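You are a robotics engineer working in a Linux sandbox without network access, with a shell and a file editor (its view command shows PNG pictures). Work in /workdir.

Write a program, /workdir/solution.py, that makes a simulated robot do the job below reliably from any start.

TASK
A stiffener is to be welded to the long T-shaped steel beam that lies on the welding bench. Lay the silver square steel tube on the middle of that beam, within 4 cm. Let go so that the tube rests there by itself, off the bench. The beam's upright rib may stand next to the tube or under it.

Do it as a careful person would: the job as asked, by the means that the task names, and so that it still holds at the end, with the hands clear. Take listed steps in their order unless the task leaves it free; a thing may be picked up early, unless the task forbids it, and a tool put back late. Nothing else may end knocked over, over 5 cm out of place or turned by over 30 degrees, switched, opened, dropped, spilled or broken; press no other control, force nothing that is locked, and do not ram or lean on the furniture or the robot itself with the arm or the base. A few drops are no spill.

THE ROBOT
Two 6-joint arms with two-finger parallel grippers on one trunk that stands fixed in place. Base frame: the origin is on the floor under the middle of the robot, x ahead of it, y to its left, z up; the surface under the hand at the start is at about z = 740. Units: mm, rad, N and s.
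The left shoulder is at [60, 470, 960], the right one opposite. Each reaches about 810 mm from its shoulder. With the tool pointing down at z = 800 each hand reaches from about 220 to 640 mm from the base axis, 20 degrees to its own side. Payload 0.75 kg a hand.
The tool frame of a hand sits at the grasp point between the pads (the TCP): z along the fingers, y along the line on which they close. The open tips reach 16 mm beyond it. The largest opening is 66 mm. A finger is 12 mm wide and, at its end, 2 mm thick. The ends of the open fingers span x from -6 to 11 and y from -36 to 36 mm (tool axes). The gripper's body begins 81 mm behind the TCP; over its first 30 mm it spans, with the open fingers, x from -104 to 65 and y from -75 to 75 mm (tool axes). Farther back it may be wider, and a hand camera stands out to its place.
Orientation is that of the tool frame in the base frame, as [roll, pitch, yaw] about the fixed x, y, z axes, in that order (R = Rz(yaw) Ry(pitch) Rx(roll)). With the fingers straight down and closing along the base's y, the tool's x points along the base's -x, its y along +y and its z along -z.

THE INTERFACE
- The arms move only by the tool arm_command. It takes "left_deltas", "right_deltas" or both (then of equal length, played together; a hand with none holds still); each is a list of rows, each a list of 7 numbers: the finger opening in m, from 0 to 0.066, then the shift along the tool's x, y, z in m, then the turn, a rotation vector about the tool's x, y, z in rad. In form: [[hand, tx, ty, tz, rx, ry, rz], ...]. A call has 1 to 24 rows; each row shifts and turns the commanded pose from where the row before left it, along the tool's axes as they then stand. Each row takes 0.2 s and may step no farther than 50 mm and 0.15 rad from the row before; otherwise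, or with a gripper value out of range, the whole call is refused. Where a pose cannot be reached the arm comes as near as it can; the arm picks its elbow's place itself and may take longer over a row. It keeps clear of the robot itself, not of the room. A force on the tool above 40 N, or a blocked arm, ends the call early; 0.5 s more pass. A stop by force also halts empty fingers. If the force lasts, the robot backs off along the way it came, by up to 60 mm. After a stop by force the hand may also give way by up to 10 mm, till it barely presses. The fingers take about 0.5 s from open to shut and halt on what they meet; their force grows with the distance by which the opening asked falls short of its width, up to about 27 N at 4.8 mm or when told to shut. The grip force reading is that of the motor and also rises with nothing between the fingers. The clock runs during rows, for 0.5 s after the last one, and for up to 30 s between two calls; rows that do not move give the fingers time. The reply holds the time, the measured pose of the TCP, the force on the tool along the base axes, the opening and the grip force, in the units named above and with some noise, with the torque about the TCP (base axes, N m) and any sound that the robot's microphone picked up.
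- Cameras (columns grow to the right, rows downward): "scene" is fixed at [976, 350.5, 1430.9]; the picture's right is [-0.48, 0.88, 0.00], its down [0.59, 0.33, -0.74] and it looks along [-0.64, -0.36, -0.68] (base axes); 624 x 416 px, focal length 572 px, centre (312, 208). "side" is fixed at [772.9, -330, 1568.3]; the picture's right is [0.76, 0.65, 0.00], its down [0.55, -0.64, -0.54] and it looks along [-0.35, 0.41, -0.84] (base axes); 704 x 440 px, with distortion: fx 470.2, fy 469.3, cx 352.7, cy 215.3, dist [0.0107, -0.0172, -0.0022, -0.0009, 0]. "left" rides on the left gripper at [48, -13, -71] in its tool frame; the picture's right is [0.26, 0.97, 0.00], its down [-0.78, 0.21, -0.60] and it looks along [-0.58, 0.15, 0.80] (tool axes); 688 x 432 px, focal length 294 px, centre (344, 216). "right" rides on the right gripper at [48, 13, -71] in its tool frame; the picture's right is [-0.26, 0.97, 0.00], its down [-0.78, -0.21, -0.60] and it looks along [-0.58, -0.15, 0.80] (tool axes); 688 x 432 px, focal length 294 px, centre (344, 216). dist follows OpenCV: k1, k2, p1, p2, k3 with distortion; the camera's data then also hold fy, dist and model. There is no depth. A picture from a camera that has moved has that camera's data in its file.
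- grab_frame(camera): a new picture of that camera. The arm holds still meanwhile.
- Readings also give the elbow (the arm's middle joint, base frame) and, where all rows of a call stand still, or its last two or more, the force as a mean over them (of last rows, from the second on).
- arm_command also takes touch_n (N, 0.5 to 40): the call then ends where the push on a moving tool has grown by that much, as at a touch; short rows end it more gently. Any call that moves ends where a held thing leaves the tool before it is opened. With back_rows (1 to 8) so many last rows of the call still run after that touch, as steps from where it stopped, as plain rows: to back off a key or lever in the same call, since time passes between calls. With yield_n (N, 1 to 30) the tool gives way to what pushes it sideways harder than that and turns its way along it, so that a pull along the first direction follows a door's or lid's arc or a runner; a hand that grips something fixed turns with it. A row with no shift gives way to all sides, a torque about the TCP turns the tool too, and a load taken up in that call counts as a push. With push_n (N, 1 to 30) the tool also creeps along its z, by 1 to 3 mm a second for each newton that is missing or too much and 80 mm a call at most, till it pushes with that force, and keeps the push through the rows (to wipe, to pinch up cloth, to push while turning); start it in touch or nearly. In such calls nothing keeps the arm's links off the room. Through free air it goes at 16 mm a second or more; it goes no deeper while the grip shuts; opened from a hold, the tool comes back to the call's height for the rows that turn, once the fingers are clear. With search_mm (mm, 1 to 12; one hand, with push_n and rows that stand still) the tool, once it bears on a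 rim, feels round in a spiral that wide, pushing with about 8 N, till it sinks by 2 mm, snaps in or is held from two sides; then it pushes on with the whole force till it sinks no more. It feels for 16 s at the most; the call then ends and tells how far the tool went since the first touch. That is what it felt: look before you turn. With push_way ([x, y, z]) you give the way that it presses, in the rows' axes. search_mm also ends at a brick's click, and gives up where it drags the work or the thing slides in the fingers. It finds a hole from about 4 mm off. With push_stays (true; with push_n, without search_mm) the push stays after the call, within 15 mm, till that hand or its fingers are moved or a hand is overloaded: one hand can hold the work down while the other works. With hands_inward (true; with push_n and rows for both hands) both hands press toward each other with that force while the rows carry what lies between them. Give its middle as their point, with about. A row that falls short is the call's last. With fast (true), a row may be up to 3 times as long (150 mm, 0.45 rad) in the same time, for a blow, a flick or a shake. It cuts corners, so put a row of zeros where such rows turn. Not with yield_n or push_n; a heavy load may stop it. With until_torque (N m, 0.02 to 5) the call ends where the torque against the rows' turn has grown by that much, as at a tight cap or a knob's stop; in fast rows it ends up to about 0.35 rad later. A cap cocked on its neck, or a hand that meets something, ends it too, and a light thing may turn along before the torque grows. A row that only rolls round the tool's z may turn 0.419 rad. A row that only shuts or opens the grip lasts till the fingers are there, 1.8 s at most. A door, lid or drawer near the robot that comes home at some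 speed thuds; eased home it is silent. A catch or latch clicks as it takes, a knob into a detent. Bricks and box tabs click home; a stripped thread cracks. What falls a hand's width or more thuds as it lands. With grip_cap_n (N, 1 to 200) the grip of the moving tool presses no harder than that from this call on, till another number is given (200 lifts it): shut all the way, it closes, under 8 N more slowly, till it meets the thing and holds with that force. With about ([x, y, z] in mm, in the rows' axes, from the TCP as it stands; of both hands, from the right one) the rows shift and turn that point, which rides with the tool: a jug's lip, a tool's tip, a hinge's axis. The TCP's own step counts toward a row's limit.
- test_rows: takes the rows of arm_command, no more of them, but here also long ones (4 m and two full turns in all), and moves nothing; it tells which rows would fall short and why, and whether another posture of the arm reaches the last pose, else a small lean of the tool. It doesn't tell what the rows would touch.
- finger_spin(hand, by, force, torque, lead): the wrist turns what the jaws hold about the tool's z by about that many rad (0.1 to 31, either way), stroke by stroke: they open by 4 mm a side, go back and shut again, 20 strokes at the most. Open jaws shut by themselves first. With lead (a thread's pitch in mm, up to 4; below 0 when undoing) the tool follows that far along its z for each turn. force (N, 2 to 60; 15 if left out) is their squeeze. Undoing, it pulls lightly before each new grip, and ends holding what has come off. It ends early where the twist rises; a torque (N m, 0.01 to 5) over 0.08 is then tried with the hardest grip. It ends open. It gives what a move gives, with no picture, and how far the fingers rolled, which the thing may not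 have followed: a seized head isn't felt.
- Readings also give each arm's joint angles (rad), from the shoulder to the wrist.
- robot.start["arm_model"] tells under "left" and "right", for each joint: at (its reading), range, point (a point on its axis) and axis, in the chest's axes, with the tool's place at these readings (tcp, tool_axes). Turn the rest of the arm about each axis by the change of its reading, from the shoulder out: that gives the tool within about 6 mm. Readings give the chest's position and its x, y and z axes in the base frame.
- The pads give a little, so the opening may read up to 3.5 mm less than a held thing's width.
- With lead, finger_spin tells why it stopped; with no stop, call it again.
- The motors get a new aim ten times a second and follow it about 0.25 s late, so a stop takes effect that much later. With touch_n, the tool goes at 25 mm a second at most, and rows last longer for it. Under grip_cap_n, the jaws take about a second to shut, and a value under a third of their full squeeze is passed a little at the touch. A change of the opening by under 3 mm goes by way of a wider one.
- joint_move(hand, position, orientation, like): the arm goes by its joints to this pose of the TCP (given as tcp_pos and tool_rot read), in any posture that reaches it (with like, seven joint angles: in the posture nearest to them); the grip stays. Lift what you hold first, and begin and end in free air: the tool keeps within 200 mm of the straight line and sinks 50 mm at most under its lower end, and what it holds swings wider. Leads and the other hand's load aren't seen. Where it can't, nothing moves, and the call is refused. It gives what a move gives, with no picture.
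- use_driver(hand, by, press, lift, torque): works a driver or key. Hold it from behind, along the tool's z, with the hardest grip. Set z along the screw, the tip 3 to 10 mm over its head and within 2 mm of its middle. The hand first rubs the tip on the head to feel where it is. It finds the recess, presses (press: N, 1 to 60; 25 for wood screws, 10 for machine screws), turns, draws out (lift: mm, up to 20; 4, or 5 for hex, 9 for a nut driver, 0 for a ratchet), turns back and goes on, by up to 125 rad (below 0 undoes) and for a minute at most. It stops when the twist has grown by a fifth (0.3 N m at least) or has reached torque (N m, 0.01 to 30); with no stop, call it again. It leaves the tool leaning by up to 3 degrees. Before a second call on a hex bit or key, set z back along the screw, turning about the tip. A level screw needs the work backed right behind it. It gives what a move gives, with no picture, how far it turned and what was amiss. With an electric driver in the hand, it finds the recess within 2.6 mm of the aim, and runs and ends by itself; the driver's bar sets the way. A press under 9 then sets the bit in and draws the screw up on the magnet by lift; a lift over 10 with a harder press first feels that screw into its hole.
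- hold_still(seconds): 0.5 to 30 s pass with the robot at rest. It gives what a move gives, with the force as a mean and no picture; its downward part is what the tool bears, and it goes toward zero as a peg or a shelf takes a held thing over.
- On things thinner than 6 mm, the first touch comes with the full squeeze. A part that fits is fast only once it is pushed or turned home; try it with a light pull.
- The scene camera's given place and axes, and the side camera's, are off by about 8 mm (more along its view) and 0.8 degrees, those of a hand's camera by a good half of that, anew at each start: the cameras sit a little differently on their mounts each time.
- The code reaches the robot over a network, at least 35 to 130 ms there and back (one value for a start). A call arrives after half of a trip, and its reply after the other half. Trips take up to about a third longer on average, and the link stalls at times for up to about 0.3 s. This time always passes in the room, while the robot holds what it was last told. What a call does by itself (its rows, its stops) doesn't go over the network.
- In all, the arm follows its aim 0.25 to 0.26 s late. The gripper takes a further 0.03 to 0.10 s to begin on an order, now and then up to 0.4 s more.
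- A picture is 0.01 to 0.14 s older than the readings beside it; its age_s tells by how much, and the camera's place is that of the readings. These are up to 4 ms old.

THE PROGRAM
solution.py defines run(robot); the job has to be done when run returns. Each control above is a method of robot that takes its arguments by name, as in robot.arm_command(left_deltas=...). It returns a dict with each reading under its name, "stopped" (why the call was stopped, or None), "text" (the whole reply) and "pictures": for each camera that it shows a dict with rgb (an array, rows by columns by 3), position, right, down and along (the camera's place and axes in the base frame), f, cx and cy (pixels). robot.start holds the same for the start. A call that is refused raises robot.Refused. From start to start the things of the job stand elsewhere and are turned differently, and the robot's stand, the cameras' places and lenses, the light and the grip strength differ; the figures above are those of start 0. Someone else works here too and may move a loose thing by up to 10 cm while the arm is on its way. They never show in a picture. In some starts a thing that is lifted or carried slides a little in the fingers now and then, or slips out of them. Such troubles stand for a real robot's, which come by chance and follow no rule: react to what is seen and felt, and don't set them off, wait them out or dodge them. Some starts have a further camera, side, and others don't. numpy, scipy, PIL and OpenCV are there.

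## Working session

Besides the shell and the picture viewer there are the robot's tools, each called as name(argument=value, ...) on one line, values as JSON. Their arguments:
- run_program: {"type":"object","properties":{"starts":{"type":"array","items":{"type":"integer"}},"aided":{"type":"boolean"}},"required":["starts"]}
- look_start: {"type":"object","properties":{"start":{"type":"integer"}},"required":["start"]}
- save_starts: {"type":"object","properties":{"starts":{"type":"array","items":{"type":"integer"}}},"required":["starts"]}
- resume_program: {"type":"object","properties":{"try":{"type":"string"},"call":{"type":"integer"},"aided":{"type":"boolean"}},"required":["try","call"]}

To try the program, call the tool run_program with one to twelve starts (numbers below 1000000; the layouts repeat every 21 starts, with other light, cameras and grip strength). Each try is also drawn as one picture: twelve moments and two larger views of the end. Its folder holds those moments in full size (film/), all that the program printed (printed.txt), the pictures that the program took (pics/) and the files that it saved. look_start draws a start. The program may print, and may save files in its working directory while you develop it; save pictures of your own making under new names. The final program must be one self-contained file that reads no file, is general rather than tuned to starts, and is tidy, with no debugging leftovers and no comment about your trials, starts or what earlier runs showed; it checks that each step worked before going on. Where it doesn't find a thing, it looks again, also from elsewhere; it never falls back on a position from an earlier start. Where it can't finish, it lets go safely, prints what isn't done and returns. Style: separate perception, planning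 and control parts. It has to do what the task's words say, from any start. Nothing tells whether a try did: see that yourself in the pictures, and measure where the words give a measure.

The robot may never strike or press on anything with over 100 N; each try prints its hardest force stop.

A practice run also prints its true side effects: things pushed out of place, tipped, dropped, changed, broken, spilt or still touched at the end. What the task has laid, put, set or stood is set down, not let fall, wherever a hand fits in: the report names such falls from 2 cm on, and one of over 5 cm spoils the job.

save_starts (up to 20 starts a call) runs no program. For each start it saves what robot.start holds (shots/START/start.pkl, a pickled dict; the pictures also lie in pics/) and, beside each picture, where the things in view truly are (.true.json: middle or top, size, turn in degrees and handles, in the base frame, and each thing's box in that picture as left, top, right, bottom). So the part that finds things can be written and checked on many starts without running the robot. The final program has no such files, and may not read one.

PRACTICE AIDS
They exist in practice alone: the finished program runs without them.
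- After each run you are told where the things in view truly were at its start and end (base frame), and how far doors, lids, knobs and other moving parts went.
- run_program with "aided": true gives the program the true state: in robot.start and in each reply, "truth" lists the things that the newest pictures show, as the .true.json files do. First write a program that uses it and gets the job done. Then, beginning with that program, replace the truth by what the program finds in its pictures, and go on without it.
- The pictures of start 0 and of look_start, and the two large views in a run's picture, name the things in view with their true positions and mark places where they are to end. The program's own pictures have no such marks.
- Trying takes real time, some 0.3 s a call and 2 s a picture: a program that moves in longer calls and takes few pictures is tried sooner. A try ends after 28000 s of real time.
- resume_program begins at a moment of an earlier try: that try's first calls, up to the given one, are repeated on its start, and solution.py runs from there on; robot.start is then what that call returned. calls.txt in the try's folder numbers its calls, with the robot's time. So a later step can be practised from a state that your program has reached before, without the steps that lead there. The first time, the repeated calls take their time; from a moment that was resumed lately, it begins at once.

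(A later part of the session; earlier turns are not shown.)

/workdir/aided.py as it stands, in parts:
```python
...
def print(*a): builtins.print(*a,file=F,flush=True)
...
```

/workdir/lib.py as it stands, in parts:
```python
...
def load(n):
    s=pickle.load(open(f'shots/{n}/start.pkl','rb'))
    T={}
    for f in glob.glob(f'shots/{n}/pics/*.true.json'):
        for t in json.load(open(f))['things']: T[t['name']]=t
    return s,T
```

```bash
cd /workdir && cat runs/007_start16/out.txt | cut -c1-220
```

```text
   find ['scene', 'right', 'left', 'side'] True 40.5[b0.65/337] 76.0[b0.76/482] 66.6[b0.73/464] 43.0[b0.66/348] 6.6[t0.63/57] 8.0[t0.75/57] 5.4[t0.74/72] 5.8[t0.59/59] along 99.6 out 120.2 skew 20.1 z 760.0
   hand ('right', 10)
   17.0 l park<take_position<survey    [ 300.  330. 1080.] miss [-2.7  1.9  1.8] F [10. -6.  4.] w 65.9 T [290, 50, 760] -70 0 B [410, -50] -90
   21.7 r take_position<survey         [342.5 -80.4 963.9] miss [ 0.2 -0.1 -5.3] F [-10. -10.  -1.] w 66.2 T [290, 50, 760] -70 0 B [410, -50] -90
   track right still 54.6[t0.69/109 b0.81/228] 55.4[t0.69/109 b0.83/228] 55.3[t0.69/109 b0.82/228] along 99.6 out 120.5 skew 20.1 z 760.0
   25.8 r line_up<pick                 [293.5  49.4 808.3] miss [ 0.6 -3.8 -2.6] F [-10. -21.   2.] w 66.2 T [290, 50, 760] -70 0 B [410, -50] -90
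   track right still 48.5[t0.76/122 b0.79/171] 49.0[t0.77/123 b0.79/169] 49.0[t0.77/123 b0.79/170] along 99.6 out 120.6 skew 20.1 z 760.0
   29.1 r pick                         [293.8  49.4 772.9] miss [-2.4 -2.6 -2.2] F [2. 4. 5.] w 66.2 T [290, 50, 760] -70 0 B [410, -50] -90
   track right still 32.5[t0.71/146 b0.77/76] 39.2[t0.72/145 b0.78/110] 39.2[t0.71/145 b0.78/112] along 98.9 out 121.2 skew 19.9 z 760.0
   32.6 opening 0 -> 39.7
   33.9 r carry                        [292.8  45.7 789.4] miss [-2.4 -4.1 -9.9] F [ 12.  24. -14.] w 40.0 T [288, 44, 770] -71 1 B [410, -50] -90
   34.9 r carry                        [292.8  45.7 789.4] miss [-1.7  0.9  0.7] F [  3.  10. -13.] w 40.0 T [289, 49, 781] -70 1 B [410, -50] -90
   track right still 47.5[t0.75/128 b0.79/160] 47.7[t0.75/128 b0.79/159] 47.5[t0.75/126 b0.80/159] along 98.5 out 122.2 skew 19.8 z 781.0 grip [ 3.2 -0.2 13.2] 8.6
   39.3 r carry                        [329.7 -52.8 788.4] miss [-0.9  2.5  2.6] F [ 13.  18. -12.] w 40.0 T [328, -48, 781] -90 0 B [410, -50] -90
   track right still 48.9[t0.73/125 b0.76/187] 50.5[t0.77/126 b0.76/188] 48.0[t0.73/125 b0.75/187] along 2.2 out 84.2 skew -0.7 z 781.9 grip [ 4.3 -0.3 13.3] 8.8
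   track scene still 45.2[b0.69/337] 45.2[b0.68/338] along 3.5 out 84.2 skew -0.8 z 782.0 grip [ 4.3 -0.3 13.3] 8.8
   track side still 49.9[b0.71/348] 50.4[b0.71/348] along 3.3 out 84.2 skew -0.7 z 782.0 grip [ 4.3 -0.3 13.3] 8.8
   46.0 r move_over_flange<carry       [382.1 -54.5 788.1] miss [-0.9 -0.5  0.9] F [-15. -17.  -1.] w 40.0 T [380, -52, 779] -90 1 B [410, -50] -90
   track right still 65.9[t0.79/127 b0.84/238] 67.4[t0.82/126 b0.84/238] 66.3[t0.79/127 b0.85/238] along -1.2 out 30.9 skew -0.2 z 780.8 grip [ 5.  -0.3 13.1] 9.0
   49.9 r lower_onto<set_down          [381.  -55.  767.1] miss [ 2.   2.9 20.8] F [-7. -6. 28.] w 39.5 T [382, -49, 778] -90 2 B [412, -48] -90
   50.9 opening 45 -> 43.8
   52.8 r open_and_rise<set_down       [382.4 -50.5 815.7] miss [3.8 2.7 8.4] F [-1. -1. -9.] w 44.8 T [383, -47, 766] -90 0 B [417, -45] -90
   53.8 opening 66 -> 66.0
   54.6 r line_up<seat                 [389.1 -46.8 808.1] miss [-0.3 -2.5 -1.2] F [-13. -14.   0.] w 66.0 T [383, -47, 766] -90 0 B [417, -45] -90
   track right moved 48.1[t0.49/133 b0.79/250] 58.8[t0.48/125 b0.80/317] 66.2[t0.73/122 b0.81/310] along -5.9 out 36.4 skew -0.5 z 772.3
PRINT Setback: the tube or the beam is not where it was
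   59.2 r let_go                       [389.1 -82.1 890. ] miss [-0.   2.4  2.8] F [13. 16. -3.] w 66.0 T [383, -47, 766] -90 0 B [417, -45] -90
   hand ('right', 10)
   60.9 r take_position<survey         [ 384.6 -191.2  970.9] miss [-1.6  0.3  2.1] F [13. 10.  1.] w 66.0 T [383, -47, 766] -90 0 B [417, -45] -90
   track right still 60.9[t0.83/104 b0.82/241] 61.6[t0.83/104 b0.82/241] 61.8[t0.83/104 b0.82/240] along -8.9 out 35.3 skew -0.1 z 770.5
   64.8 r line_up<seat                 [393.9 -49.1 803.6] miss [ 0.3 -1.6 -7.6] F [-10. -14.   3.] w 66.0 T [383, -47, 766] -90 0 B [417, -45] -90
   65.6 r line_up<seat                 [393.9 -49.1 803.6] miss [1.1 1.  3.6] F [ 5.  5. -7.] w 66.0 T [383, -47, 766] -90 0 B [417, -45] -90
   track right still 71.5[t0.71/120 b0.80/315] 72.8[t0.73/120 b0.81/316] 72.8[t0.73/120 b0.80/316] along -7.8 out 35.2 skew -0.1 z 769.9
   70.0 r seat                         [393.6 -49.  780.7] miss [-1.9 -0.6 -4.3] F [3. 4. 5.] w 66.0 T [383, -47, 766] -90 0 B [417, -45] -90
   75.6 opening 0 -> 45.9
   76.6 opening 66 -> 66.1
   78.5 r seat                         [390.6 -50.1 846.4] miss [ 0.   0.1 -0.5] F [ -1.  -1. -10.] w 66.1 T [391, -48, 766] -90 0 B [414, -46] -90
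   hand ('right', 10)
   80.6 r take_position<survey         [ 397.6 -189.   970.6] miss [-3.6  0.9  3.2] F [14. 12.  1.] w 66.1 T [391, -48, 766] -90 0 B [414, -46] -90
   track right still 56.1[t0.78/121 b0.82/210] 57.1[t0.69/67 b0.82/210] 49.1[t0.80/70 b0.82/210] along -9.0 out 23.6 skew 0.0 z 769.1
PRINT Done: the tube rests on the flange, 24 mm beside the rib's middle and 9 mm along from the beam's middle.
```

```bash
cd /workdir && cat runs/007_start17/out.txt | cut -c1-200; ls runs/007_start16 runs/007_start16/pics runs/007_start16/film
```

```text
   find ['scene', 'right', 'left', 'side'] True 66.0[b0.69/486] 78.6[b0.79/460] 66.3[b0.79/400] 50.0[b0.66/408] 8.1[t0.59/84] 0.1[t0.48/100] 0.0[t0.00/0] -8.0[t0.32/83] along 92.4 out 109.9 skew 19.7 
   hand ('left', 10)
   18.6 r park<take_position<survey    [ 300. -330. 1080.] miss [-3.  -2.1  2.8] F [10.  7.  5.] w 66.1 T [340, 100, 760] -70 0 B [460, 0] -90
   21.8 l take_position<survey         [303.7 220.6 962.8] miss [0.5 1.6 0.5] F [ 12. -10.   1.] w 65.8 T [340, 100, 760] -70 0 B [460, 0] -90
   track left moved 62.9[t0.27/99 b0.72/482] 91.4[t0.76/100 b0.77/474] 84.9[t0.68/99 b0.76/474] along 97.2 out 122.1 skew 19.7 z 760.0
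   hand ('left', 10)
   25.6 l take_position<survey         [290.1 221.2 965.9] miss [0.6 0.5 1.3] F [ 11. -10.   1.] w 65.8 T [340, 100, 760] -70 0 B [460, 0] -90
   track left still 91.3[t0.76/99 b0.77/463] 92.1[t0.77/98 b0.77/463] 91.1[t0.76/99 b0.77/463] along 97.4 out 121.8 skew 19.7 z 760.0
   30.2 l line_up<pick                 [337.8  89.1 812.5] miss [-3.3 -0.8 -7.6] F [-7. 10.  4.] w 65.8 T [340, 100, 760] -70 0 B [460, 0] -90
   31.2 l line_up<pick                 [337.8  89.1 812.5] miss [-0.6 -1.4  2.2] F [  9. -13.  -7.] w 65.8 T [340, 100, 760] -70 0 B [460, 0] -90
   track left still 90.6[t0.80/114 b0.83/390] 95.4[t0.81/114 b0.86/389] 95.6[t0.80/115 b0.86/390] along 96.8 out 119.5 skew 19.6 z 760.0
   35.5 l pick                         [336.9  85.4 778.1] miss [-2.4  7.  -6.5] F [-5.  7.  5.] w 65.8 T [340, 100, 760] -70 0 B [460, 0] -90
   track left still 61.8[t0.75/144 b0.81/222] 63.2[t0.81/144 b0.80/222] 62.4[t0.79/143 b0.80/223] along 100.1 out 119.6 skew 19.5 z 760.0
   38.6 l pick                         [337.7  84.4 778.3] miss [ 5.1 -3.4  6. ] F [ 0.  1. -9.] w 65.8 T [340, 100, 760] -70 0 B [460, 0] -90
   track left still 71.2[t0.78/128 b0.84/263] 71.9[t0.79/128 b0.84/264] 71.5[t0.79/129 b0.84/269] along 100.3 out 119.5 skew 19.5 z 760.0
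   41.7 l pick                         [338.   84.1 778.7] miss [ 0.5  2.6 -4.1] F [ 3. -1.  4.] w 65.8 T [340, 100, 760] -70 0 B [460, 0] -90
   track left still 66.8[t0.77/138 b0.83/238] 67.2[t0.77/140 b0.83/242] 65.9[t0.77/139 b0.83/242] along 100.7 out 119.4 skew 19.5 z 760.0
   45.3 opening 0 -> 40.0
   46.6 l carry                        [338.4  87.1 793.6] miss [-1.3  0.2 -4.6] F [ -1.  -1. -16.] w 40.0 T [341, 100, 775] -70 0 B [460, 0] -90
   track left still 61.9[t0.83/122 b0.83/214] 62.5[t0.85/122 b0.83/213] 61.7[t0.83/123 b0.83/214] along 100.6 out 118.6 skew 19.8 z 776.4 grip [ 3.4  0.1 11.3] 9.7
   51.0 l carry                        [372.9 -12.9 791.6] miss [ 2.8  3.9 -1.7] F [-13.  19.  -2.] w 40.0 T [380, 3, 776] -90 1 B [460, 0] -90
   track left still 61.2[t0.84/121 b0.76/240] 59.8[t0.86/121 b0.77/229] 62.3[t0.84/121 b0.77/242] along 6.3 out 82.2 skew 0.2 z 777.7 grip [ 2.7  0.1 11. ] 9.6
   track scene still 67.1[b0.72/487] 71.2[b0.72/487] along 2.0 out 84.3 skew 0.4 z 777.7 grip [ 2.7  0.1 11. ] 9.6
   track side still 11.3[b0.43/248] 11.6[b0.44/247] along 2.0 out 84.3 skew 0.4 z 777.7 grip [ 2.7  0.1 11. ] 9.6
   57.4 l move_over_flange<carry       [427.6 -11.3 791. ] miss [-3.1 -2.6  0.4] F [-21.  26.   1.] w 40.0 T [429, -2, 778] -90 1 B [460, 0] -90
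   58.2 l move_over_flange<carry       [427.6 -11.3 791. ] miss [-2.7 -2.6  0.6] F [ 18. -25.  -7.] w 40.0 T [429, -2, 778] -90 1 B [460, 0] -90
   59.0 l move_over_flange<carry       [427.6 -11.3 791. ] miss [-2.8 -2.5  0.6] F [ 17. -26.  -7.] w 40.0 T [429, -2, 778] -90 1 B [460, 0] -90
   track left moved 61.3[t0.72/120 b0.87/224] 64.5[t0.80/120 b0.86/224] 62.2[t0.72/120 b0.86/225] along -7.0 out 33.3 skew -0.5 z 776.2 grip [ 7.3  0.1 15.4] 8.3
   62.3 l move_over_flange<carry       [425.9  -6.9 794.6] miss [-0.9 -1.5 -2.9] F [  8. -12. -14.] w 40.0 T [429, 4, 778] -90 1 B [460, 0] -90
   track left still 66.0[t0.80/121 b0.86/230] 66.3[t0.80/122 b0.86/229] 66.1[t0.80/121 b0.86/228] along -1.0 out 33.0 skew -0.6 z 776.1 grip [ 7.9  0.1 15.4] 8.3
   65.9 l lower_onto<set_down          [425.8  -6.4 774.5] miss [ 0.5 -2.7 17. ] F [-13.  12.  17.] w 40.0 T [430, 3, 779] -89 0 B [461, -1] -90
   66.9 opening 45 -> 43.7
   68.7 l open_and_rise<set_down       [429.7 -11.6 824.3] miss [ 7.6 -1.6 13.4] F [ 2. -3. -8.] w 44.6 T [436, 1, 766] -88 0 B [467, -4] -90
   69.7 opening 66 -> 65.8
   70.7 l line_up<seat                 [433.1 -17.1 813.1] miss [ 0.2  1.2 -2.3] F [-18.  21.   2.] w 65.8 T [436, 1, 766] -88 0 B [467, -4] -90
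   track left moved 59.3[t0.71/119 b0.83/268] 58.6[t0.62/142 b0.83/235] 63.9[t0.70/118 b0.84/267] along 10.0 out 33.5 skew 1.9 z 771.4
PRINT Setback: the tube or the beam is not where it was
   74.6 l let_go                       [433.   15.3 890. ] miss [-2.8  0.2  1.3] F [ 19. -22.  -1.] w 65.8 T [436, 1, 766] -88 0 B [467, -4] -90
   hand ('left', 14)
   76.2 l take_position<survey         [426.7 128.8 976.3] miss [-0.6  1.7  7.1] F [ 14. -12.  -1.] w 65.8 T [436, 1, 766] -88 0 B [467, -4] -90
   track left still 53.6[t0.79/104 b0.77/226] 54.8[t0.78/104 b0.78/226] 54.6[t0.79/103 b0.78/226] along 15.5 out 32.6 skew 1.6 z 770.3
   79.8 opening 48 -> 47.7
   82.1 l line_up<pick                 [433.   -8.5 820.8] miss [ 3.1  2.4 -6.6] F [-16.  19.   3.] w 47.7 T [436, 1, 766] -88 0 B [467, -4] -90
   82.9 l line_up<pick                 [433.   -8.5 820.8] miss [ 1.7 -1.5 -0.4] F [ 6. -6. -8.] w 47.7 T [436, 1, 766] -88 0 B [467, -4] -90
   track left moved 59.2[t0.67/112 b0.84/238] 67.9[t0.80/111 b0.83/272] 64.0[t0.71/112 b0.85/255] along 5.0 out 34.9 skew 2.1 z 769.4
PRINT Setback: the tube or the beam is not where it was
   86.9 l let_go                       [433.8  17.1 890. ] miss [-2.4 -1.8  0.4] F [ 17. -19.  -2.] w 47.7 T [436, 1, 766] -88 0 B [467, -4] -90
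   87.7 opening 66 -> 66.0
   hand ('left', 14)
   89.3 l take_position<survey         [426.4 124.6 972.5] miss [ 0.8 -1.4  1.9] F [ 14. -13.  -0.] w 66.0 T [436, 1, 766] -88 0 B [467, -4] -90
   track left moved 52.4[t0.77/106 b0.81/226] 58.6[t0.80/106 b0.83/218] 55.4[t0.77/107 b0.83/225] along 11.2 out 30.3 skew 2.7 z 769.2
   hand ('left', 14)
   92.5 l take_position<survey         [428.9 131.9 972.9] miss [-1.3  1.  -0.2] F [ 14. -11.  -1.] w 66.0 T [436, 1, 766] -88 0 B [467, -4] -90
   track left still 58.3[t0.80/101 b0.81/231] 58.1[t0.79/102 b0.78/238] 57.9[t0.80/101 b0.80/231] along 11.8 out 30.1 skew 2.8 z 769.0
   96.7 l line_up<seat                 [441.4  -8.5 810. ] miss [ 0.7  0.7 -3.5] F [-17.  18.   2.] w 66.0 T [436, 1, 766] -88 0 B [467, -4] -90
   track left moved 57.5[t0.56/117 b0.83/255] 66.2[t0.72/117 b0.80/286] 66.4[t0.74/117 b0.83/275] along 11.6 out 32.2 skew 1.9 z 768.8
PRINT Setback: the tube or the beam is not where it was
  101.0 l let_go                       [441.7  24.7 890. ] miss [ 3.  -4.   0.7] F [ 17. -20.  -2.] w 66.0 T [436, 1, 766] -88 0 B [467, -4] -90
   hand ('left', 14)
  102.6 l take_position<survey         [426.1 130.4 976.1] miss [-0.6 -0.4  4. ] F [ 14. -12.   0.] w 66.0 T [436, 1, 766] -88 0 B [467, -4] -90
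   track left still 56.3[t0.76/102 b0.81/230] 57.7[t0.80/102 b0.82/222] 57.5[t0.79/102 b0.81/230] along 13.9 out 31.9 skew 1.7 z 768.6
  107.0 l line_up<seat                 [441.3  -9.2 812.4] miss [ 1.2  5.4 -5.3] F [-16.  20.   2.] w 66.0 T [436, 1, 766] -88 0 B [467, -4] -90
  107.8 l line_up<seat                 [441.3  -9.2 812.4] miss [ 2.2 -2.8  0.1] F [-17.  20.   2.] w 66.0 T [436, 1, 766] -88 0 B [467, -4] -90
   track left still 67.9[t0.75/112 b0.82/275] 69.0[t0.77/112 b0.83/275] 68.4[t0.77/113 b0.83/275] along 13.5 out 31.9 skew 1.7 z 768.5
  111.2 l line_up<seat                 [439.2  -9.9 813.2] miss [-2.   1.  -0.7] F [ 12. -15.  -6.] w 66.0 T [436, 1, 766] -88 0 B [467, -4] -90
  112.0 l line_up<seat                 [439.2  -9.9 813.2] miss [ 1.3 -4.   2.3] F [-18.  20.   2.] w 66.0 T [436, 1, 766] -88 0 B [467, -4] -90
  112.8 l line_up<seat                 [439.2  -9.9 813.2] miss [-2.6  1.  -4.8] F [ 20. -23.  -5.] w 66.0 T [436, 1, 766] -88 0 B [467, -4] -90
   track left still 63.6[t0.70/116 b0.82/261] 65.9[t0.69/117 b0.83/273] 66.8[t0.68/117 b0.83/274] along 10.8 out 33.0 skew 1.7 z 768.3
  116.0 l line_up<seat                 [439.6 -11.  813. ] miss [-1.5  0.5  1.9] F [-16.  18.   1.] w 66.0 T [436, 1, 766] -88 0 B [467, -4] -90
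   track left still 65.2[t0.70/111 b0.82/276] 65.2[t0.70/111 b0.82/277] 65.3[t0.70/111 b0.83/275] along 10.6 out 33.0 skew 1.6 z 768.1
  120.5 l seat                         [439.2 -11.4 786.7] miss [ 3.9 -3.5  9.5] F [-16.  19.   4.] w 66.0 T [436, 1, 766] -88 0 B [467, -4] -90
PRINT Setback: the fingers did not get down astride the tube and the rib
  122.9 l let_go                       [442.8  21.4 890. ] miss [ 1.3 -3.2  8.8] F [ 16. -19.  -3.] w 66.0 T [436, 1, 766] -88 0 B [467, -4] -90
   hand ('left', 14)
  124.5 l take_position<survey         [426.4 128.4 974.8] miss [-0.3  0.4  0.1] F [ 15. -13.  -0.] w 66.0 T [436, 1, 766] -88 0 B [467, -4] -90
   track left still 60.4[t0.79/103 b0.83/232] 60.4[t0.81/102 b0.85/224] 60.6[t0.79/103 b0.83/232] along 12.8 out 31.9 skew 1.4 z 767.8
  128.9 l line_up<seat                 [440.9  -9.3 811.8] miss [-1.7  1.1  2.6] F [-15.  19.   1.] w 66.0 T [436, 1, 766] -88 0 B [467, -4] -90
   track left still 64.4[t0.68/114 b0.82/276] 65.9[t0.71/113 b0.82/283] 65.4[t0.69/114 b0.82/284] along 12.8 out 32.0 skew 1.4 z 767.6
  133.2 l seat                         [439.4 -11.6 786.7] miss [-3.3  1.3 -5.6] F [-4.  3.  5.] w 66.0 T [436, 1, 766] -88 0 B [467, -4] -90
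  138.8 opening 0 -> 45.9
  139.8 opening 66 -> 66.2
  141.6 l seat                         [440.1  -8.8 852.5] miss [-2.1  0.4 -5. ] F [  2.  -1. -10.] w 66.2 T [441, 2, 766] -90 0 B [464, -3] -90
   hand ('left', 14)
  143.7 l take_position<survey         [437.3 128.3 974.3] miss [-0.3 -1.6  5.7] F [ 16. -14.  -0.] w 66.2 T [441, 2, 766] -90 0 B [464, -3] -90
   track left still 44.9[t0.74/84 b0.79/197] 47.6[t0.78/91 b0.79/195] 45.8[t0.75/77 b0.79/195] along 14.1 out 24.6 skew -0.2 z 767.0
PRINT Done: the tube rests on the flange, 25 mm beside the rib's middle and 14 mm along from the beam's middle.
runs/007_start16:
calls.txt
film
film.png
out.txt
pics
printed.txt
solution.py

runs/007_start16/film:
00_0s.png
01_17s.png
02_26s.png
03_33s.png
04_39s.png
05_41s.png
06_59s.png
07_65s.png
08_70s.png
09_76s.png
10_81s.png
11_81s.png

runs/007_start16/pics:
000_left.json
000_left.png
000_right.json
000_right.png
000_scene.json
000_scene.png
000_side.json
000_side.png
004_right.json
004_right.png
007_right.json
007_right.png
009_right.json
009_right.png
014_right.json
014_right.png
017_right.json
017_right.png
018_scene.json
018_scene.png
019_side.json
019_side.png
021_right.json
021_right.png
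028_right.json
028_right.png
032_right.json
032_right.png
036_right.json
036_right.png
045_right.json
045_right.png
```

```bash
cd /workdir
python - <<'E'
import pickle
L=pickle.load(open('runs/006_start7/log.pkl','rb'))
print(type(L),len(L))
for e in L[:4]:
    print(type(e), e.keys() if isinstance(e,dict) else [type(x) for x in e])
E
head -c 1500 runs/007_start17/calls.txt; sed -n 1,200p aided.py | grep -n "LOG\|log" 
```

```text
<class 'tuple'> 2
<class 'dict'> dict_keys(['stopped', 'text', 'time', 'left_tcp_pos', 'left_tool_rot', 'left_ft_force', 'left_wrist_torque', 'left_gripper_width', 'left_finger_force', 'left_joint angles', 'left_elbow', 'right_tcp_pos', 'right_tool_rot', 'right_ft_force', 'right_wrist_torque', 'right_gripper_width', 'right_finger_force', 'right_joint angles', 'right_elbow', 'chest position', 'chest axes', 'truth', 'pictures', 'arm_model'])
<class 'list'> [<class 'tuple'>, <class 'tuple'>, <class 'tuple'>, <class 'tuple'>, <class 'tuple'>, <class 'tuple'>, <class 'tuple'>, <class 'tuple'>, <class 'tuple'>, <class 'tuple'>, <class 'tuple'>, <class 'tuple'>, <class 'tuple'>, <class 'tuple'>, <class 'tuple'>, <class 'tuple'>, <class 'tuple'>, <class 'tuple'>, <class 'tuple'>, <class 'tuple'>, <class 'tuple'>, <class 'tuple'>, <class 'tuple'>, <class 'tuple'>, <class 'tuple'>, <class 'tuple'>, <class 'tuple'>, <class 'tuple'>, <class 'tuple'>, <class 'tuple'>, <class 'tuple'>, <class 'tuple'>, <class 'tuple'>, <class 'tuple'>, <class 'tuple'>, <class 'tuple'>, <class 'tuple'>, <class 'tuple'>, <class 'tuple'>, <class 'tuple'>, <class 'tuple'>, <class 'tuple'>, <class 'tuple'>]
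1 18.6 s arm_command
2 21.8 s arm_command
3 21.9 s grab_frame
4 25.6 s arm_command
5 25.7 s grab_frame
6 30.2 s arm_command
7 31.2 s arm_command
8 31.3 s grab_frame
9 35.5 s arm_command
10 35.6 s grab_frame
11 38.6 s arm_command
12 38.7 s grab_frame
13 41.7 s arm_command
14 41.8 s grab_frame
15 45.3 s arm_command
16 46.6 s arm_command
17 46.6 s grab_frame
18 51.0 s arm_command
19 51.0 s grab_frame
20 53.1 s grab_frame
21 53.8 s grab_frame
22 57.4 s arm_command
23 58.2 s arm_command
24 59.0 s arm_command
25 59.1 s grab_frame
26 62.3 s arm_command
27 62.4 s grab_frame
28 65.9 s arm_command
29 66.9 s arm_command
30 68.7 s arm_command
31 69.7 s arm_command
32 70.7 s arm_command
33 70.8 s grab_frame
34 74.6 s arm_command
35 76.2 s arm_command
36 76.3 s grab_frame
37 79.8 s arm_command
38 82.1 s arm_command
39 82.9 s arm_command
40 83.0 s grab_frame
41 86.9 s arm_command
42 87.7 s arm_command
43 89.3 s arm_command
44 89.4 s grab_frame
45 92.5 s arm_command
46 92.5 s grab_frame
47 96.7 s arm_command
48 96.8 s grab_frame
49 101.0 s arm_command
50 102.6 s arm_command
51 102.7 s grab_frame
52 107.0 s arm_command
53 107.8 s arm_command
54 107.9 s grab_frame
55 111.2 s arm_command
56 112.0 s arm_command
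57 112.8 s arm_command
58 112.9 s grab_frame
59 116.0 s arm_command
60 116.1 s grab_frame
61 120.5 s arm_command
62 122.9 s arm_command
63 124.5 s arm_command
64 124.7 s grab_frame
65 128.9 s arm_command
66 129.0 s grab_frame
67 133.2 s arm_command
68 138.8 s arm_command
69 139.8 s arm_co4:LOG=[]
68:        LOG.append((tag,dict(l,lag=lag,dirn=dirn*moved,q=s.q,target=p)))
74:        s.g=g;s.read(s.r.arm_command(**{s.h+'_deltas':[[g,0,0,0,0,0,0]]}));LOG.append((tag,s.last));print(tag,s.last[s.h+'_gripper_width'],s.last[s.h+'_finger_force'])
76:        l=s.r.grab_frame(camera=cam or s.h); LOG.append(('pic_'+tag,dict(l,tcp=(s.p,s.R),width=s.last[s.h+'_gripper_width'])))
84:    finally: pickle.dump((robot.start,LOG),open('log.pkl','wb'))
```

View /workdir/runs/007_start16/pics/021_right.png

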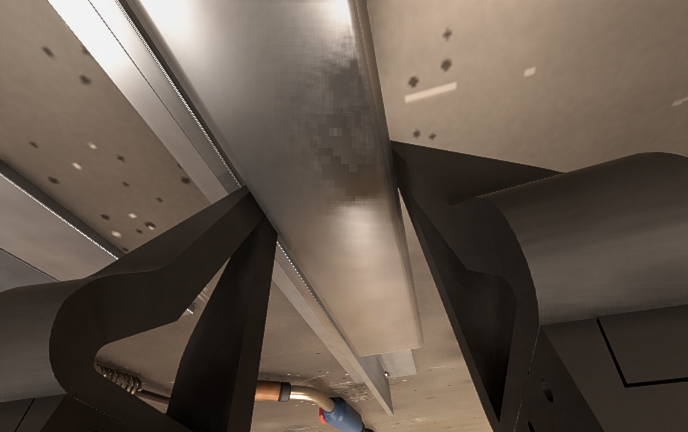

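```bash
cd /workdir && python - <<'E'
import pickle,numpy as np
np.set_printoptions(suppress=True,precision=0,linewidth=200)
for n in (5,7,10,13):
    s,L=pickle.load(open(f'runs/006_start{n}/log.pkl','rb'))
    print('start',n)
    for tag,d in L:
        if 'lag' in d:
            tr={t['name']:t for t in d.get('truth',[])}
            print(f'{tag:10s}',np.round(np.array(d['lag'])*1e3),np.array(d['dirn']).astype(int),np.round(np.array(d['q'])*57.3), tr.get('box tube',{}).get('centre'),tr.get('tee beam',{}).get('centre'))
E
```

```text
start 5
park       [ 3. -8.  4. -5. 10.  3.] [-1 -1  1  0  1 -1] [ 30. -16. 102.   0.  93.  30.] [290.0, 50.0, 760.0] [410.0, -50.0, 763.0]
high       [ 1. 11. -7.  2. -9.  3.] [ 1  1 -1  0 -1  1] [ 61.  25.  75.   2.  65. 170.] [290.0, 50.0, 760.0] [410.0, -50.0, 763.0]
mid        [ -2.   8.  15.   6. -12.  -2.] [-1  1  1  1 -1 -1] [ 61.  27.  86.   3.  51. 169.] [290.0, 50.0, 760.0] [410.0, -50.0, 763.0]
pre        [-1. 13. 10.  8. -6. -1.] [-1  1  1  1 -1 -1] [ 60.  27. 102.   5.  34. 167.] [290.0, 50.0, 760.0] [410.0, -50.0, 763.0]
pre        [  2.  12.  -9.  10.   9. -10.] [ 1  1 -1  0  1  0] [ 60.  28. 102.   5.  35. 167.] [290.0, 50.0, 760.0] [410.0, -50.0, 763.0]
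grasp      [ -0.  12.  10.  11.  -9. -11.] [ 0  1  1  1 -1 -1] [ 60.  32. 102.   5.  30. 166.] [290.0, 50.0, 760.0] [410.0, -50.0, 763.0]
lift       [  0. -41. -11.   4.  -3.  -2.] [ 0 -1 -1 -1  1  1] [ 60.  29. 102.   6.  34. 165.] [290.0, 54.0, 781.0] [410.0, -50.0, 763.0]
lift2      [ -1. -40. -12.   2.  -9.   1.] [ 0 -1  0 -1 -1  1] [ 60.  29. 102.   5.  33. 166.] [295.0, 50.0, 785.0] [410.0, -50.0, 763.0]
beside     [  3.   5. -23.   9.   8.  -5.] [ 0  1 -1  1  1 -1] [ 60.  48.  67.  10.  52. 145.] [327.0, -46.0, 779.0] [410.0, -50.0, 763.0]
beside     [  1. -49.  -8.   9.  -5.  -1.] [ 0  0 -1  1  1 -1] [ 60.  48.  66.  10.  53. 145.] [327.0, -52.0, 786.0] [410.0, -50.0, 763.0]
beside     [ -2. -47.   9.   8. -10.   0.] [ 0  0  1  0 -1  1] [ 60.  48.  67.  10.  52. 145.] [328.0, -50.0, 783.0] [410.0, -50.0, 763.0]
over       [ -1.   2. -18.   7.   6.  -4.] [-1  1 -1  1  1 -1] [ 56.  54.  55.  11.  59. 139.] [374.0, -48.0, 781.0] [410.0, -50.0, 763.0]
over       [  4. -50.  -5.   6.  -8.  -0.] [ 0  0 -1  0  1 -1] [ 56.  54.  54.  11.  60. 139.] [376.0, -51.0, 787.0] [410.0, -50.0, 763.0]
over       [  4. -49.  10.   6. -15.   6.] [ 0  0  1  0 -1  0] [ 56.  54.  55.  11.  59. 139.] [376.0, -50.0, 783.0] [410.0, -50.0, 763.0]
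set        [  2.  13.   2.   9. -10.  -1.] [ 0  1  1  1 -1 -1] [ 56.  55.  56.  11.  56. 139.] [376.0, -51.0, 767.0] [410.0, -50.0, 763.0]
up         [  2. -39.  -2.  -3.  -1.   7.] [ 0 -1 -1 -1  1  1] [ 56.  52.  53.  11.  61. 140.] [376.0, -52.0, 766.0] [412.0, -51.0, 763.0]
above      [-1. 11. -7.  3. -1.  0.] [-1  1 -1 -1  1 -1] [ 55.  54.  51.  10.  62. 139.] [376.0, -52.0, 766.0] [412.0, -51.0, 763.0]
strad      [  0.   6.  19.   7. -18.  -4.] [ 0  1  1  1 -1 -1] [ 55.  57.  51.  11.  59. 139.] [376.0, -52.0, 766.0] [412.0, -51.0, 763.0]
up         [  2. -38.  -3.   1.  -3.   4.] [ 0 -1 -1  0  1  1] [ 55.  52.  50.  11.  65. 139.] [385.0, -51.0, 766.0] [409.0, -50.0, 763.0]
end        [   3.   18. -120.    3.   60.   11.] [ 1  0 -1 -1  1  1] [ 56.  57.  16.   9.  93. 146.] [385.0, -51.0, 766.0] [409.0, -50.0, 763.0]
start 7
park       [  7. -15.   5. -10.  10.   4.] [-1 -1  1  0  0 -1] [ 30. -15. 102.   0.  93.  30.] [290.0, 100.0, 760.0] [410.0, 0.0, 763.0]
high       [ -4. -12.   7.   5.  -1.  -7.] [ 0 -1  1  1 -1 -1] [ 50. -16. 125.   5.  59. -22.] [290.0, 100.0, 760.0] [410.0, 0.0, 763.0]
mid        [ -7.  24.   5.   4.  -8. -12.] [ 1  1  1  1 -1  0] [ 52.  -2. 129.   5.  43. -21.] [290.0, 100.0, 760.0] [410.0, 0.0, 763.0]
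pre        [  6.  13.  -8.   1. -11.   3.] [ 1  1 -1 -1 -1  1] [ 56.  24. 109.   5.  36. -17.] [290.0, 100.0, 760.0] [410.0, 0.0, 763.0]
pre        [  2. -29.  13.   3.  -7.  -0.] [ 1 -1  0  0 -1  1] [ 57.  23. 109.   4.  36. -16.] [290.0, 100.0, 760.0] [410.0, 0.0, 763.0]
pre        [-5.  8. 11.  2.  1. -1.] [ 0  1  0  0  1 -1] [ 57.  24. 109.   5.  36. -17.] [290.0, 100.0, 760.0] [410.0, 0.0, 763.0]
grasp      [ -5.   6.  14.  14. -10. -15.] [ 0  1  1  0 -1  0] [ 57.  28. 109.   5.  31. -17.] [290.0, 100.0, 760.0] [410.0, 0.0, 763.0]
lift       [  1. -41.  -9.   0.  -2.   8.] [ 0 -1  0 -1  1  1] [ 57.  25. 109.   5.  34. -16.] [286.0, 103.0, 784.0] [410.0, 0.0, 763.0]
lift2      [ 6.  5. -6. -1. -1.  5.] [ 0  1  0  0  0 -1] [ 57.  25. 109.   5.  34. -17.] [286.0, 103.0, 782.0] [410.0, 0.0, 763.0]
lift2      [  5. -46.  -4.   5.  -2.   0.] [ 0  0  0 -1  0  0] [ 57.  25. 109.   5.  34. -17.] [287.0, 103.0, 782.0] [410.0, 0.0, 763.0]
lift2      [  5. -46.  -3.   7.  -2.   4.] [ 0  0  0  1  0 -1] [ 57.  25. 109.   5.  34. -17.] [287.0, 102.0, 783.0] [410.0, 0.0, 763.0]
beside     [  5.   8. -26.   5.   8.   3.] [ 1  1 -1  1  1 -1] [ 58.  41.  79.   8.  50. -36.] [322.0, 7.0, 779.0] [410.0, 0.0, 763.0]
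beside     [  3.   2. -20.   4.   4.   1.] [ 1  1 -1  0  1  0] [ 58.  42.  78.   8.  51. -36.] [322.0, 1.0, 782.0] [410.0, 0.0, 763.0]
beside     [ -3. -50.  -0.   7.  -4.  -1.] [ 0  0  1  0 -1  0] [ 58.  42.  78.   8.  50. -36.] [323.0, 1.0, 782.0] [410.0, 0.0, 763.0]
over       [ -1.  -1. -16.   2.   3.   4.] [-1  1 -1  0  1 -1] [ 54.  47.  67.   8.  56. -37.] [375.0, 1.0, 783.0] [410.0, 0.0, 763.0]
set        [  0.   3.  11.   6. -15.  -7.] [ 0  1  1  0 -1  0] [ 54.  49.  68.   8.  54. -37.] [377.0, 0.0, 766.0] [410.0, 0.0, 763.0]
up         [  0. -38. -10.  -2.   4.   6.] [ 0 -1 -1  0  1  1] [ 54.  45.  65.   8.  59. -37.] [377.0, -1.0, 766.0] [412.0, -1.0, 763.0]
above      [ 1. -3.  1.  3.  2.  1.] [-1  1 -1  0  1 -1] [ 53.  48.  64.   8.  59. -38.] [377.0, -1.0, 766.0] [412.0, -1.0, 763.0]
above      [  2. -40.   4.   3.   3.  -3.] [ 1 -1  1  0 -1  0] [ 53.  46.  65.   8.  58. -37.] [377.0, -1.0, 766.0] [412.0, -1.0, 763.0]
above      [ -3.  13. -23.   5.  12.  -4.] [ 0  1 -1  0  1  0] [ 53.  47.  65.   8.  59. -37.] [377.0, -1.0, 766.0] [412.0, -1.0, 763.0]
strad      [ -3.   1.   7.   9. -16.  -6.] [ 0  1  0  1 -1 -1] [ 53.  50.  65.   8.  57. -38.] [377.0, -1.0, 766.0] [412.0, -1.0, 763.0]
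up         [  1. -38. -13.   1.   6.   2.] [ 0 -1 -1  0  1  1] [ 53.  45.  62.   8.  61. -38.] [386.0, -1.0, 766.0] [409.0, 0.0, 763.0]
end        [ -3. -33.  15.  -1.   3.  -2.] [-1 -1  1  1  1 -1] [ 41.  14.  87.  10.  69. -49.] [386.0, -1.0, 766.0] [409.0, 0.0, 763.0]
start 10
park       [ 6. -8. -1. -8.  9.  4.] [-1 -1  1  0  1 -1] [ 30. -16. 103.   0.  93.  30.] [290.0, 100.0, 760.0] [410.0, 0.0, 763.0]
high       [  1.  14. -17.   7.   1.   3.] [ 1  1  0  0 -1  1] [ 58.  16.  88.   3.  60. 166.] [290.0, 100.0, 760.0] [410.0, 0.0, 763.0]
mid        [ -3.   6.  10.  15.  -2. -11.] [-1  1  1  1 -1 -1] [ 58.  20.  98.   4.  47. 166.] [290.0, 100.0, 760.0] [410.0, 0.0, 763.0]
pre        [ -5.   5.   7.  20.  -1. -17.] [-1  1  1  1 -1 -1] [ 57.  22. 112.   7.  30. 161.] [290.0, 100.0, 760.0] [410.0, 0.0, 763.0]
pre        [ -3. -35.  -5.  15.   6. -10.] [-1 -1 -1  1  1 -1] [ 56.  21. 112.   8.  31. 160.] [290.0, 100.0, 760.0] [410.0, 0.0, 763.0]
pre        [  2.   6.  14.  24.  -2. -21.] [ 0  1  1 -1 -1  1] [ 56.  22. 112.   7.  30. 161.] [290.0, 100.0, 760.0] [410.0, 0.0, 763.0]
grasp      [ 3.  9.  9. 15. -4. -4.] [ 0  1  1  1 -1 -1] [ 56.  27. 113.  10.  25. 158.] [290.0, 100.0, 760.0] [410.0, 0.0, 763.0]
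lift       [  1. -38. -15.  22.   5. -16.] [ 0 -1  0 -1  1  1] [ 56.  23. 113.   8.  29. 161.] [287.0, 102.0, 784.0] [410.0, 0.0, 763.0]
lift2      [  1.   6. -14.  19.  -6. -13.] [ 0  1 -1  1 -1 -1] [ 56.  24. 113.   8.  28. 160.] [287.0, 99.0, 781.0] [410.0, 0.0, 763.0]
lift2      [  0. -46.  -6.  18.  -1.  -8.] [ 0  0 -1 -1  1  1] [ 56.  24. 112.   8.  29. 160.] [290.0, 96.0, 784.0] [410.0, 0.0, 763.0]
beside     [  1.   5. -23.  18.   5. -13.] [ 1  1 -1  1  1 -1] [ 57.  40.  83.  12.  45. 140.] [321.0, 2.0, 779.0] [410.0, 0.0, 763.0]
beside     [ -4. -48. -11.  17.  -4. -11.] [ 0  0 -1 -1  1 -1] [ 58.  40.  81.  12.  46. 140.] [322.0, -5.0, 785.0] [410.0, 0.0, 763.0]
beside     [ -9. -47.   2.  23.  -5. -15.] [ 0  0  1  0 -1  1] [ 58.  40.  82.  12.  45. 140.] [322.0, -3.0, 782.0] [410.0, 0.0, 763.0]
over       [ -1.   0. -15.  16.   4.  -5.] [-1  1 -1  1  1 -1] [ 52.  45.  72.  13.  51. 136.] [376.0, 1.0, 782.0] [410.0, 0.0, 763.0]
over       [  4. -54.   9.  13.  -9.   1.] [0 0 0 0 0 1] [ 52.  45.  72.  12.  51. 137.] [377.0, -1.0, 783.0] [410.0, 0.0, 763.0]
over       [  3. -54.   4.   8.  -5.   4.] [ 0  0  1  0 -1  0] [ 53.  45.  72.  13.  50. 137.] [376.0, 0.0, 782.0] [410.0, 0.0, 763.0]
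set        [  5.   6.   8.   6. -13.   3.] [ 0  1  0  1 -1 -1] [ 53.  47.  73.  13.  48. 136.] [376.0, -2.0, 766.0] [410.0, 0.0, 763.0]
up         [  1. -50.   8.   4.  -6.   4.] [ 1 -1 -1 -1  1  1] [ 53.  43.  71.  12.  53. 137.] [376.0, -3.0, 766.0] [412.0, -1.0, 763.0]
above      [-2. 10. -5.  6.  1. -6.] [-1  1 -1 -1  0 -1] [ 52.  44.  70.  12.  53. 137.] [376.0, -3.0, 766.0] [412.0, -1.0, 763.0]
above      [ -1.   5.  -1.  10.  -1. -11.] [ 0  1 -1  0  0 -1] [ 52.  45.  70.  12.  53. 137.] [376.0, -3.0, 766.0] [412.0, -1.0, 763.0]
above      [  0. -44.  15.  11.  -5.  -8.] [ 0 -1  1  0  1 -1] [ 52.  44.  70.  12.  54. 136.] [376.0, -3.0, 766.0] [412.0, -1.0, 763.0]
strad      [  1.  10.   8.  17.  -9. -11.] [ 0  1  1  1 -1 -1] [ 52.  47.  71.  12.  50. 136.] [376.0, -3.0, 766.0] [412.0, -1.0, 763.0]
up         [ -3. -33. -22.   7.  14.  -0.] [ 0 -1 -1  0  1  1] [ 51.  43.  69.  12.  56. 136.] [387.0, -3.0, 766.0] [410.0, -1.0, 763.0]
end        [ 1.  0.  0.  7.  0. -3.] [ 1  0 -1 -1  1  1] [ 53.  42.  44.  10.  81. 144.] [387.0, -3.0, 766.0] [410.0, -1.0, 763.0]
start 13
park       [  2.  -9.  -3. -11.  14.   6.] [-1 -1  1  0  1 -1] [ 30. -16. 103.   0.  93.  30.] [290.0, 100.0, 760.0] [410.0, 0.0, 763.0]
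high       [ -1. -16.  11.  12.  -5. -15.] [ 1 -1  1  1 -1 -1] [ 50. -16. 125.   4.  59. -21.] [290.0, 100.0, 760.0] [410.0, 0.0, 763.0]
mid        [ 7. 21. -0.  4. -1.  4.] [ 1  1  1  1 -1 -1] [ 52.  -2. 129.   6.  42. -23.] [290.0, 100.0, 760.0] [410.0, 0.0, 763.0]
pre        [  8.  16.  -8.  -0. -15.  12.] [ 1  1 -1 -1 -1  1] [ 57.  24. 108.   5.  37. -17.] [290.0, 100.0, 760.0] [410.0, 0.0, 763.0]
grasp      [  5.  13.  11.  13. -12.  -2.] [ 0  1  1  0 -1  0] [ 57.  28. 110.   5.  31. -17.] [290.0, 100.0, 760.0] [410.0, 0.0, 763.0]
lift       [  1. -40.  -9.  15.   3. -12.] [ 0 -1 -1 -1  1  1] [ 57.  25. 110.   3.  34. -15.] [288.0, 101.0, 782.0] [410.0, 0.0, 763.0]
lift2      [ -4. -40. -11.  21.   1. -17.] [ 0 -1 -1  1  1 -1] [ 57.  25. 109.   5.  34. -17.] [286.0, 99.0, 785.0] [410.0, 0.0, 763.0]
lift2      [ -2. -38.  -7.  13. -14.  -8.] [ 0  0 -1  1  0 -1] [ 57.  25. 109.   5.  35. -17.] [287.0, 97.0, 787.0] [410.0, 0.0, 763.0]
lift2      [-0.  9.  4. 11. -6. -6.] [ 0  0  1 -1 -1  1] [ 57.  25. 110.   5.  34. -17.] [286.0, 101.0, 784.0] [410.0, 0.0, 763.0]
beside     [  6.   1. -12.  10.  -1.  -7.] [ 1  1 -1  1  1 -1] [ 58.  42.  78.   8.  51. -36.] [322.0, 1.0, 782.0] [410.0, 0.0, 763.0]
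beside     [ -1. -56.  13.   8. -15.  -3.] [ 0  0  0 -1 -1  0] [ 58.  42.  78.   8.  51. -36.] [324.0, -1.0, 782.0] [410.0, 0.0, 763.0]
beside     [ -1. -57.  14.  11. -18.  -6.] [0 0 0 0 0 1] [ 58.  42.  78.   8.  51. -36.] [324.0, -1.0, 782.0] [410.0, 0.0, 763.0]
over       [ -4.  -3. -12.  11.   5.  -7.] [-1  1 -1  1  1 -1] [ 54.  47.  67.   9.  56. -42.] [375.0, -2.0, 783.0] [410.0, 0.0, 763.0]
over       [ -3. -55.  -0.  11.  -8.  -3.] [-1  0  0  0  1  0] [ 53.  47.  67.   9.  57. -42.] [377.0, 0.0, 786.0] [410.0, 0.0, 763.0]
set        [ -1.  10.  19.   9. -32. -16.] [ 0  1  1  1 -1  0] [ 53.  48.  67.   9.  55. -42.] [379.0, -3.0, 773.0] [410.0, 0.0, 763.0]
up         [ -1. -38.  -8.   3.   3.   1.] [ 0 -1 -1 -1  1  0] [ 53.  45.  65.   9.  59. -41.] [379.0, -3.0, 766.0] [412.0, -1.0, 763.0]
above      [ -3.  10.  -6.   9.  -0. -11.] [-1  1 -1  0  1 -1] [ 53.  47.  64.   8.  60. -42.] [379.0, -3.0, 766.0] [412.0, -1.0, 763.0]
strad      [-1. 12.  5.  7. -3. -6.] [ 0  1  1  1 -1 -1] [ 53.  49.  66.   9.  56. -43.] [379.0, -3.0, 766.0] [412.0, -1.0, 763.0]
up         [  1. -32. -12.   6.   4.   1.] [ 0 -1 -1 -1  1  1] [ 52.  45.  63.   8.  63. -42.] [387.0, -3.0, 766.0] [410.0, 0.0, 763.0]
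end        [ -1. -37.  19.   5.   0.  -3.] [-1 -1  1  1  1 -1] [ 40.  15.  87.  10.  70. -53.] [387.0, -3.0, 766.0] [410.0, 0.0, 763.0]
```

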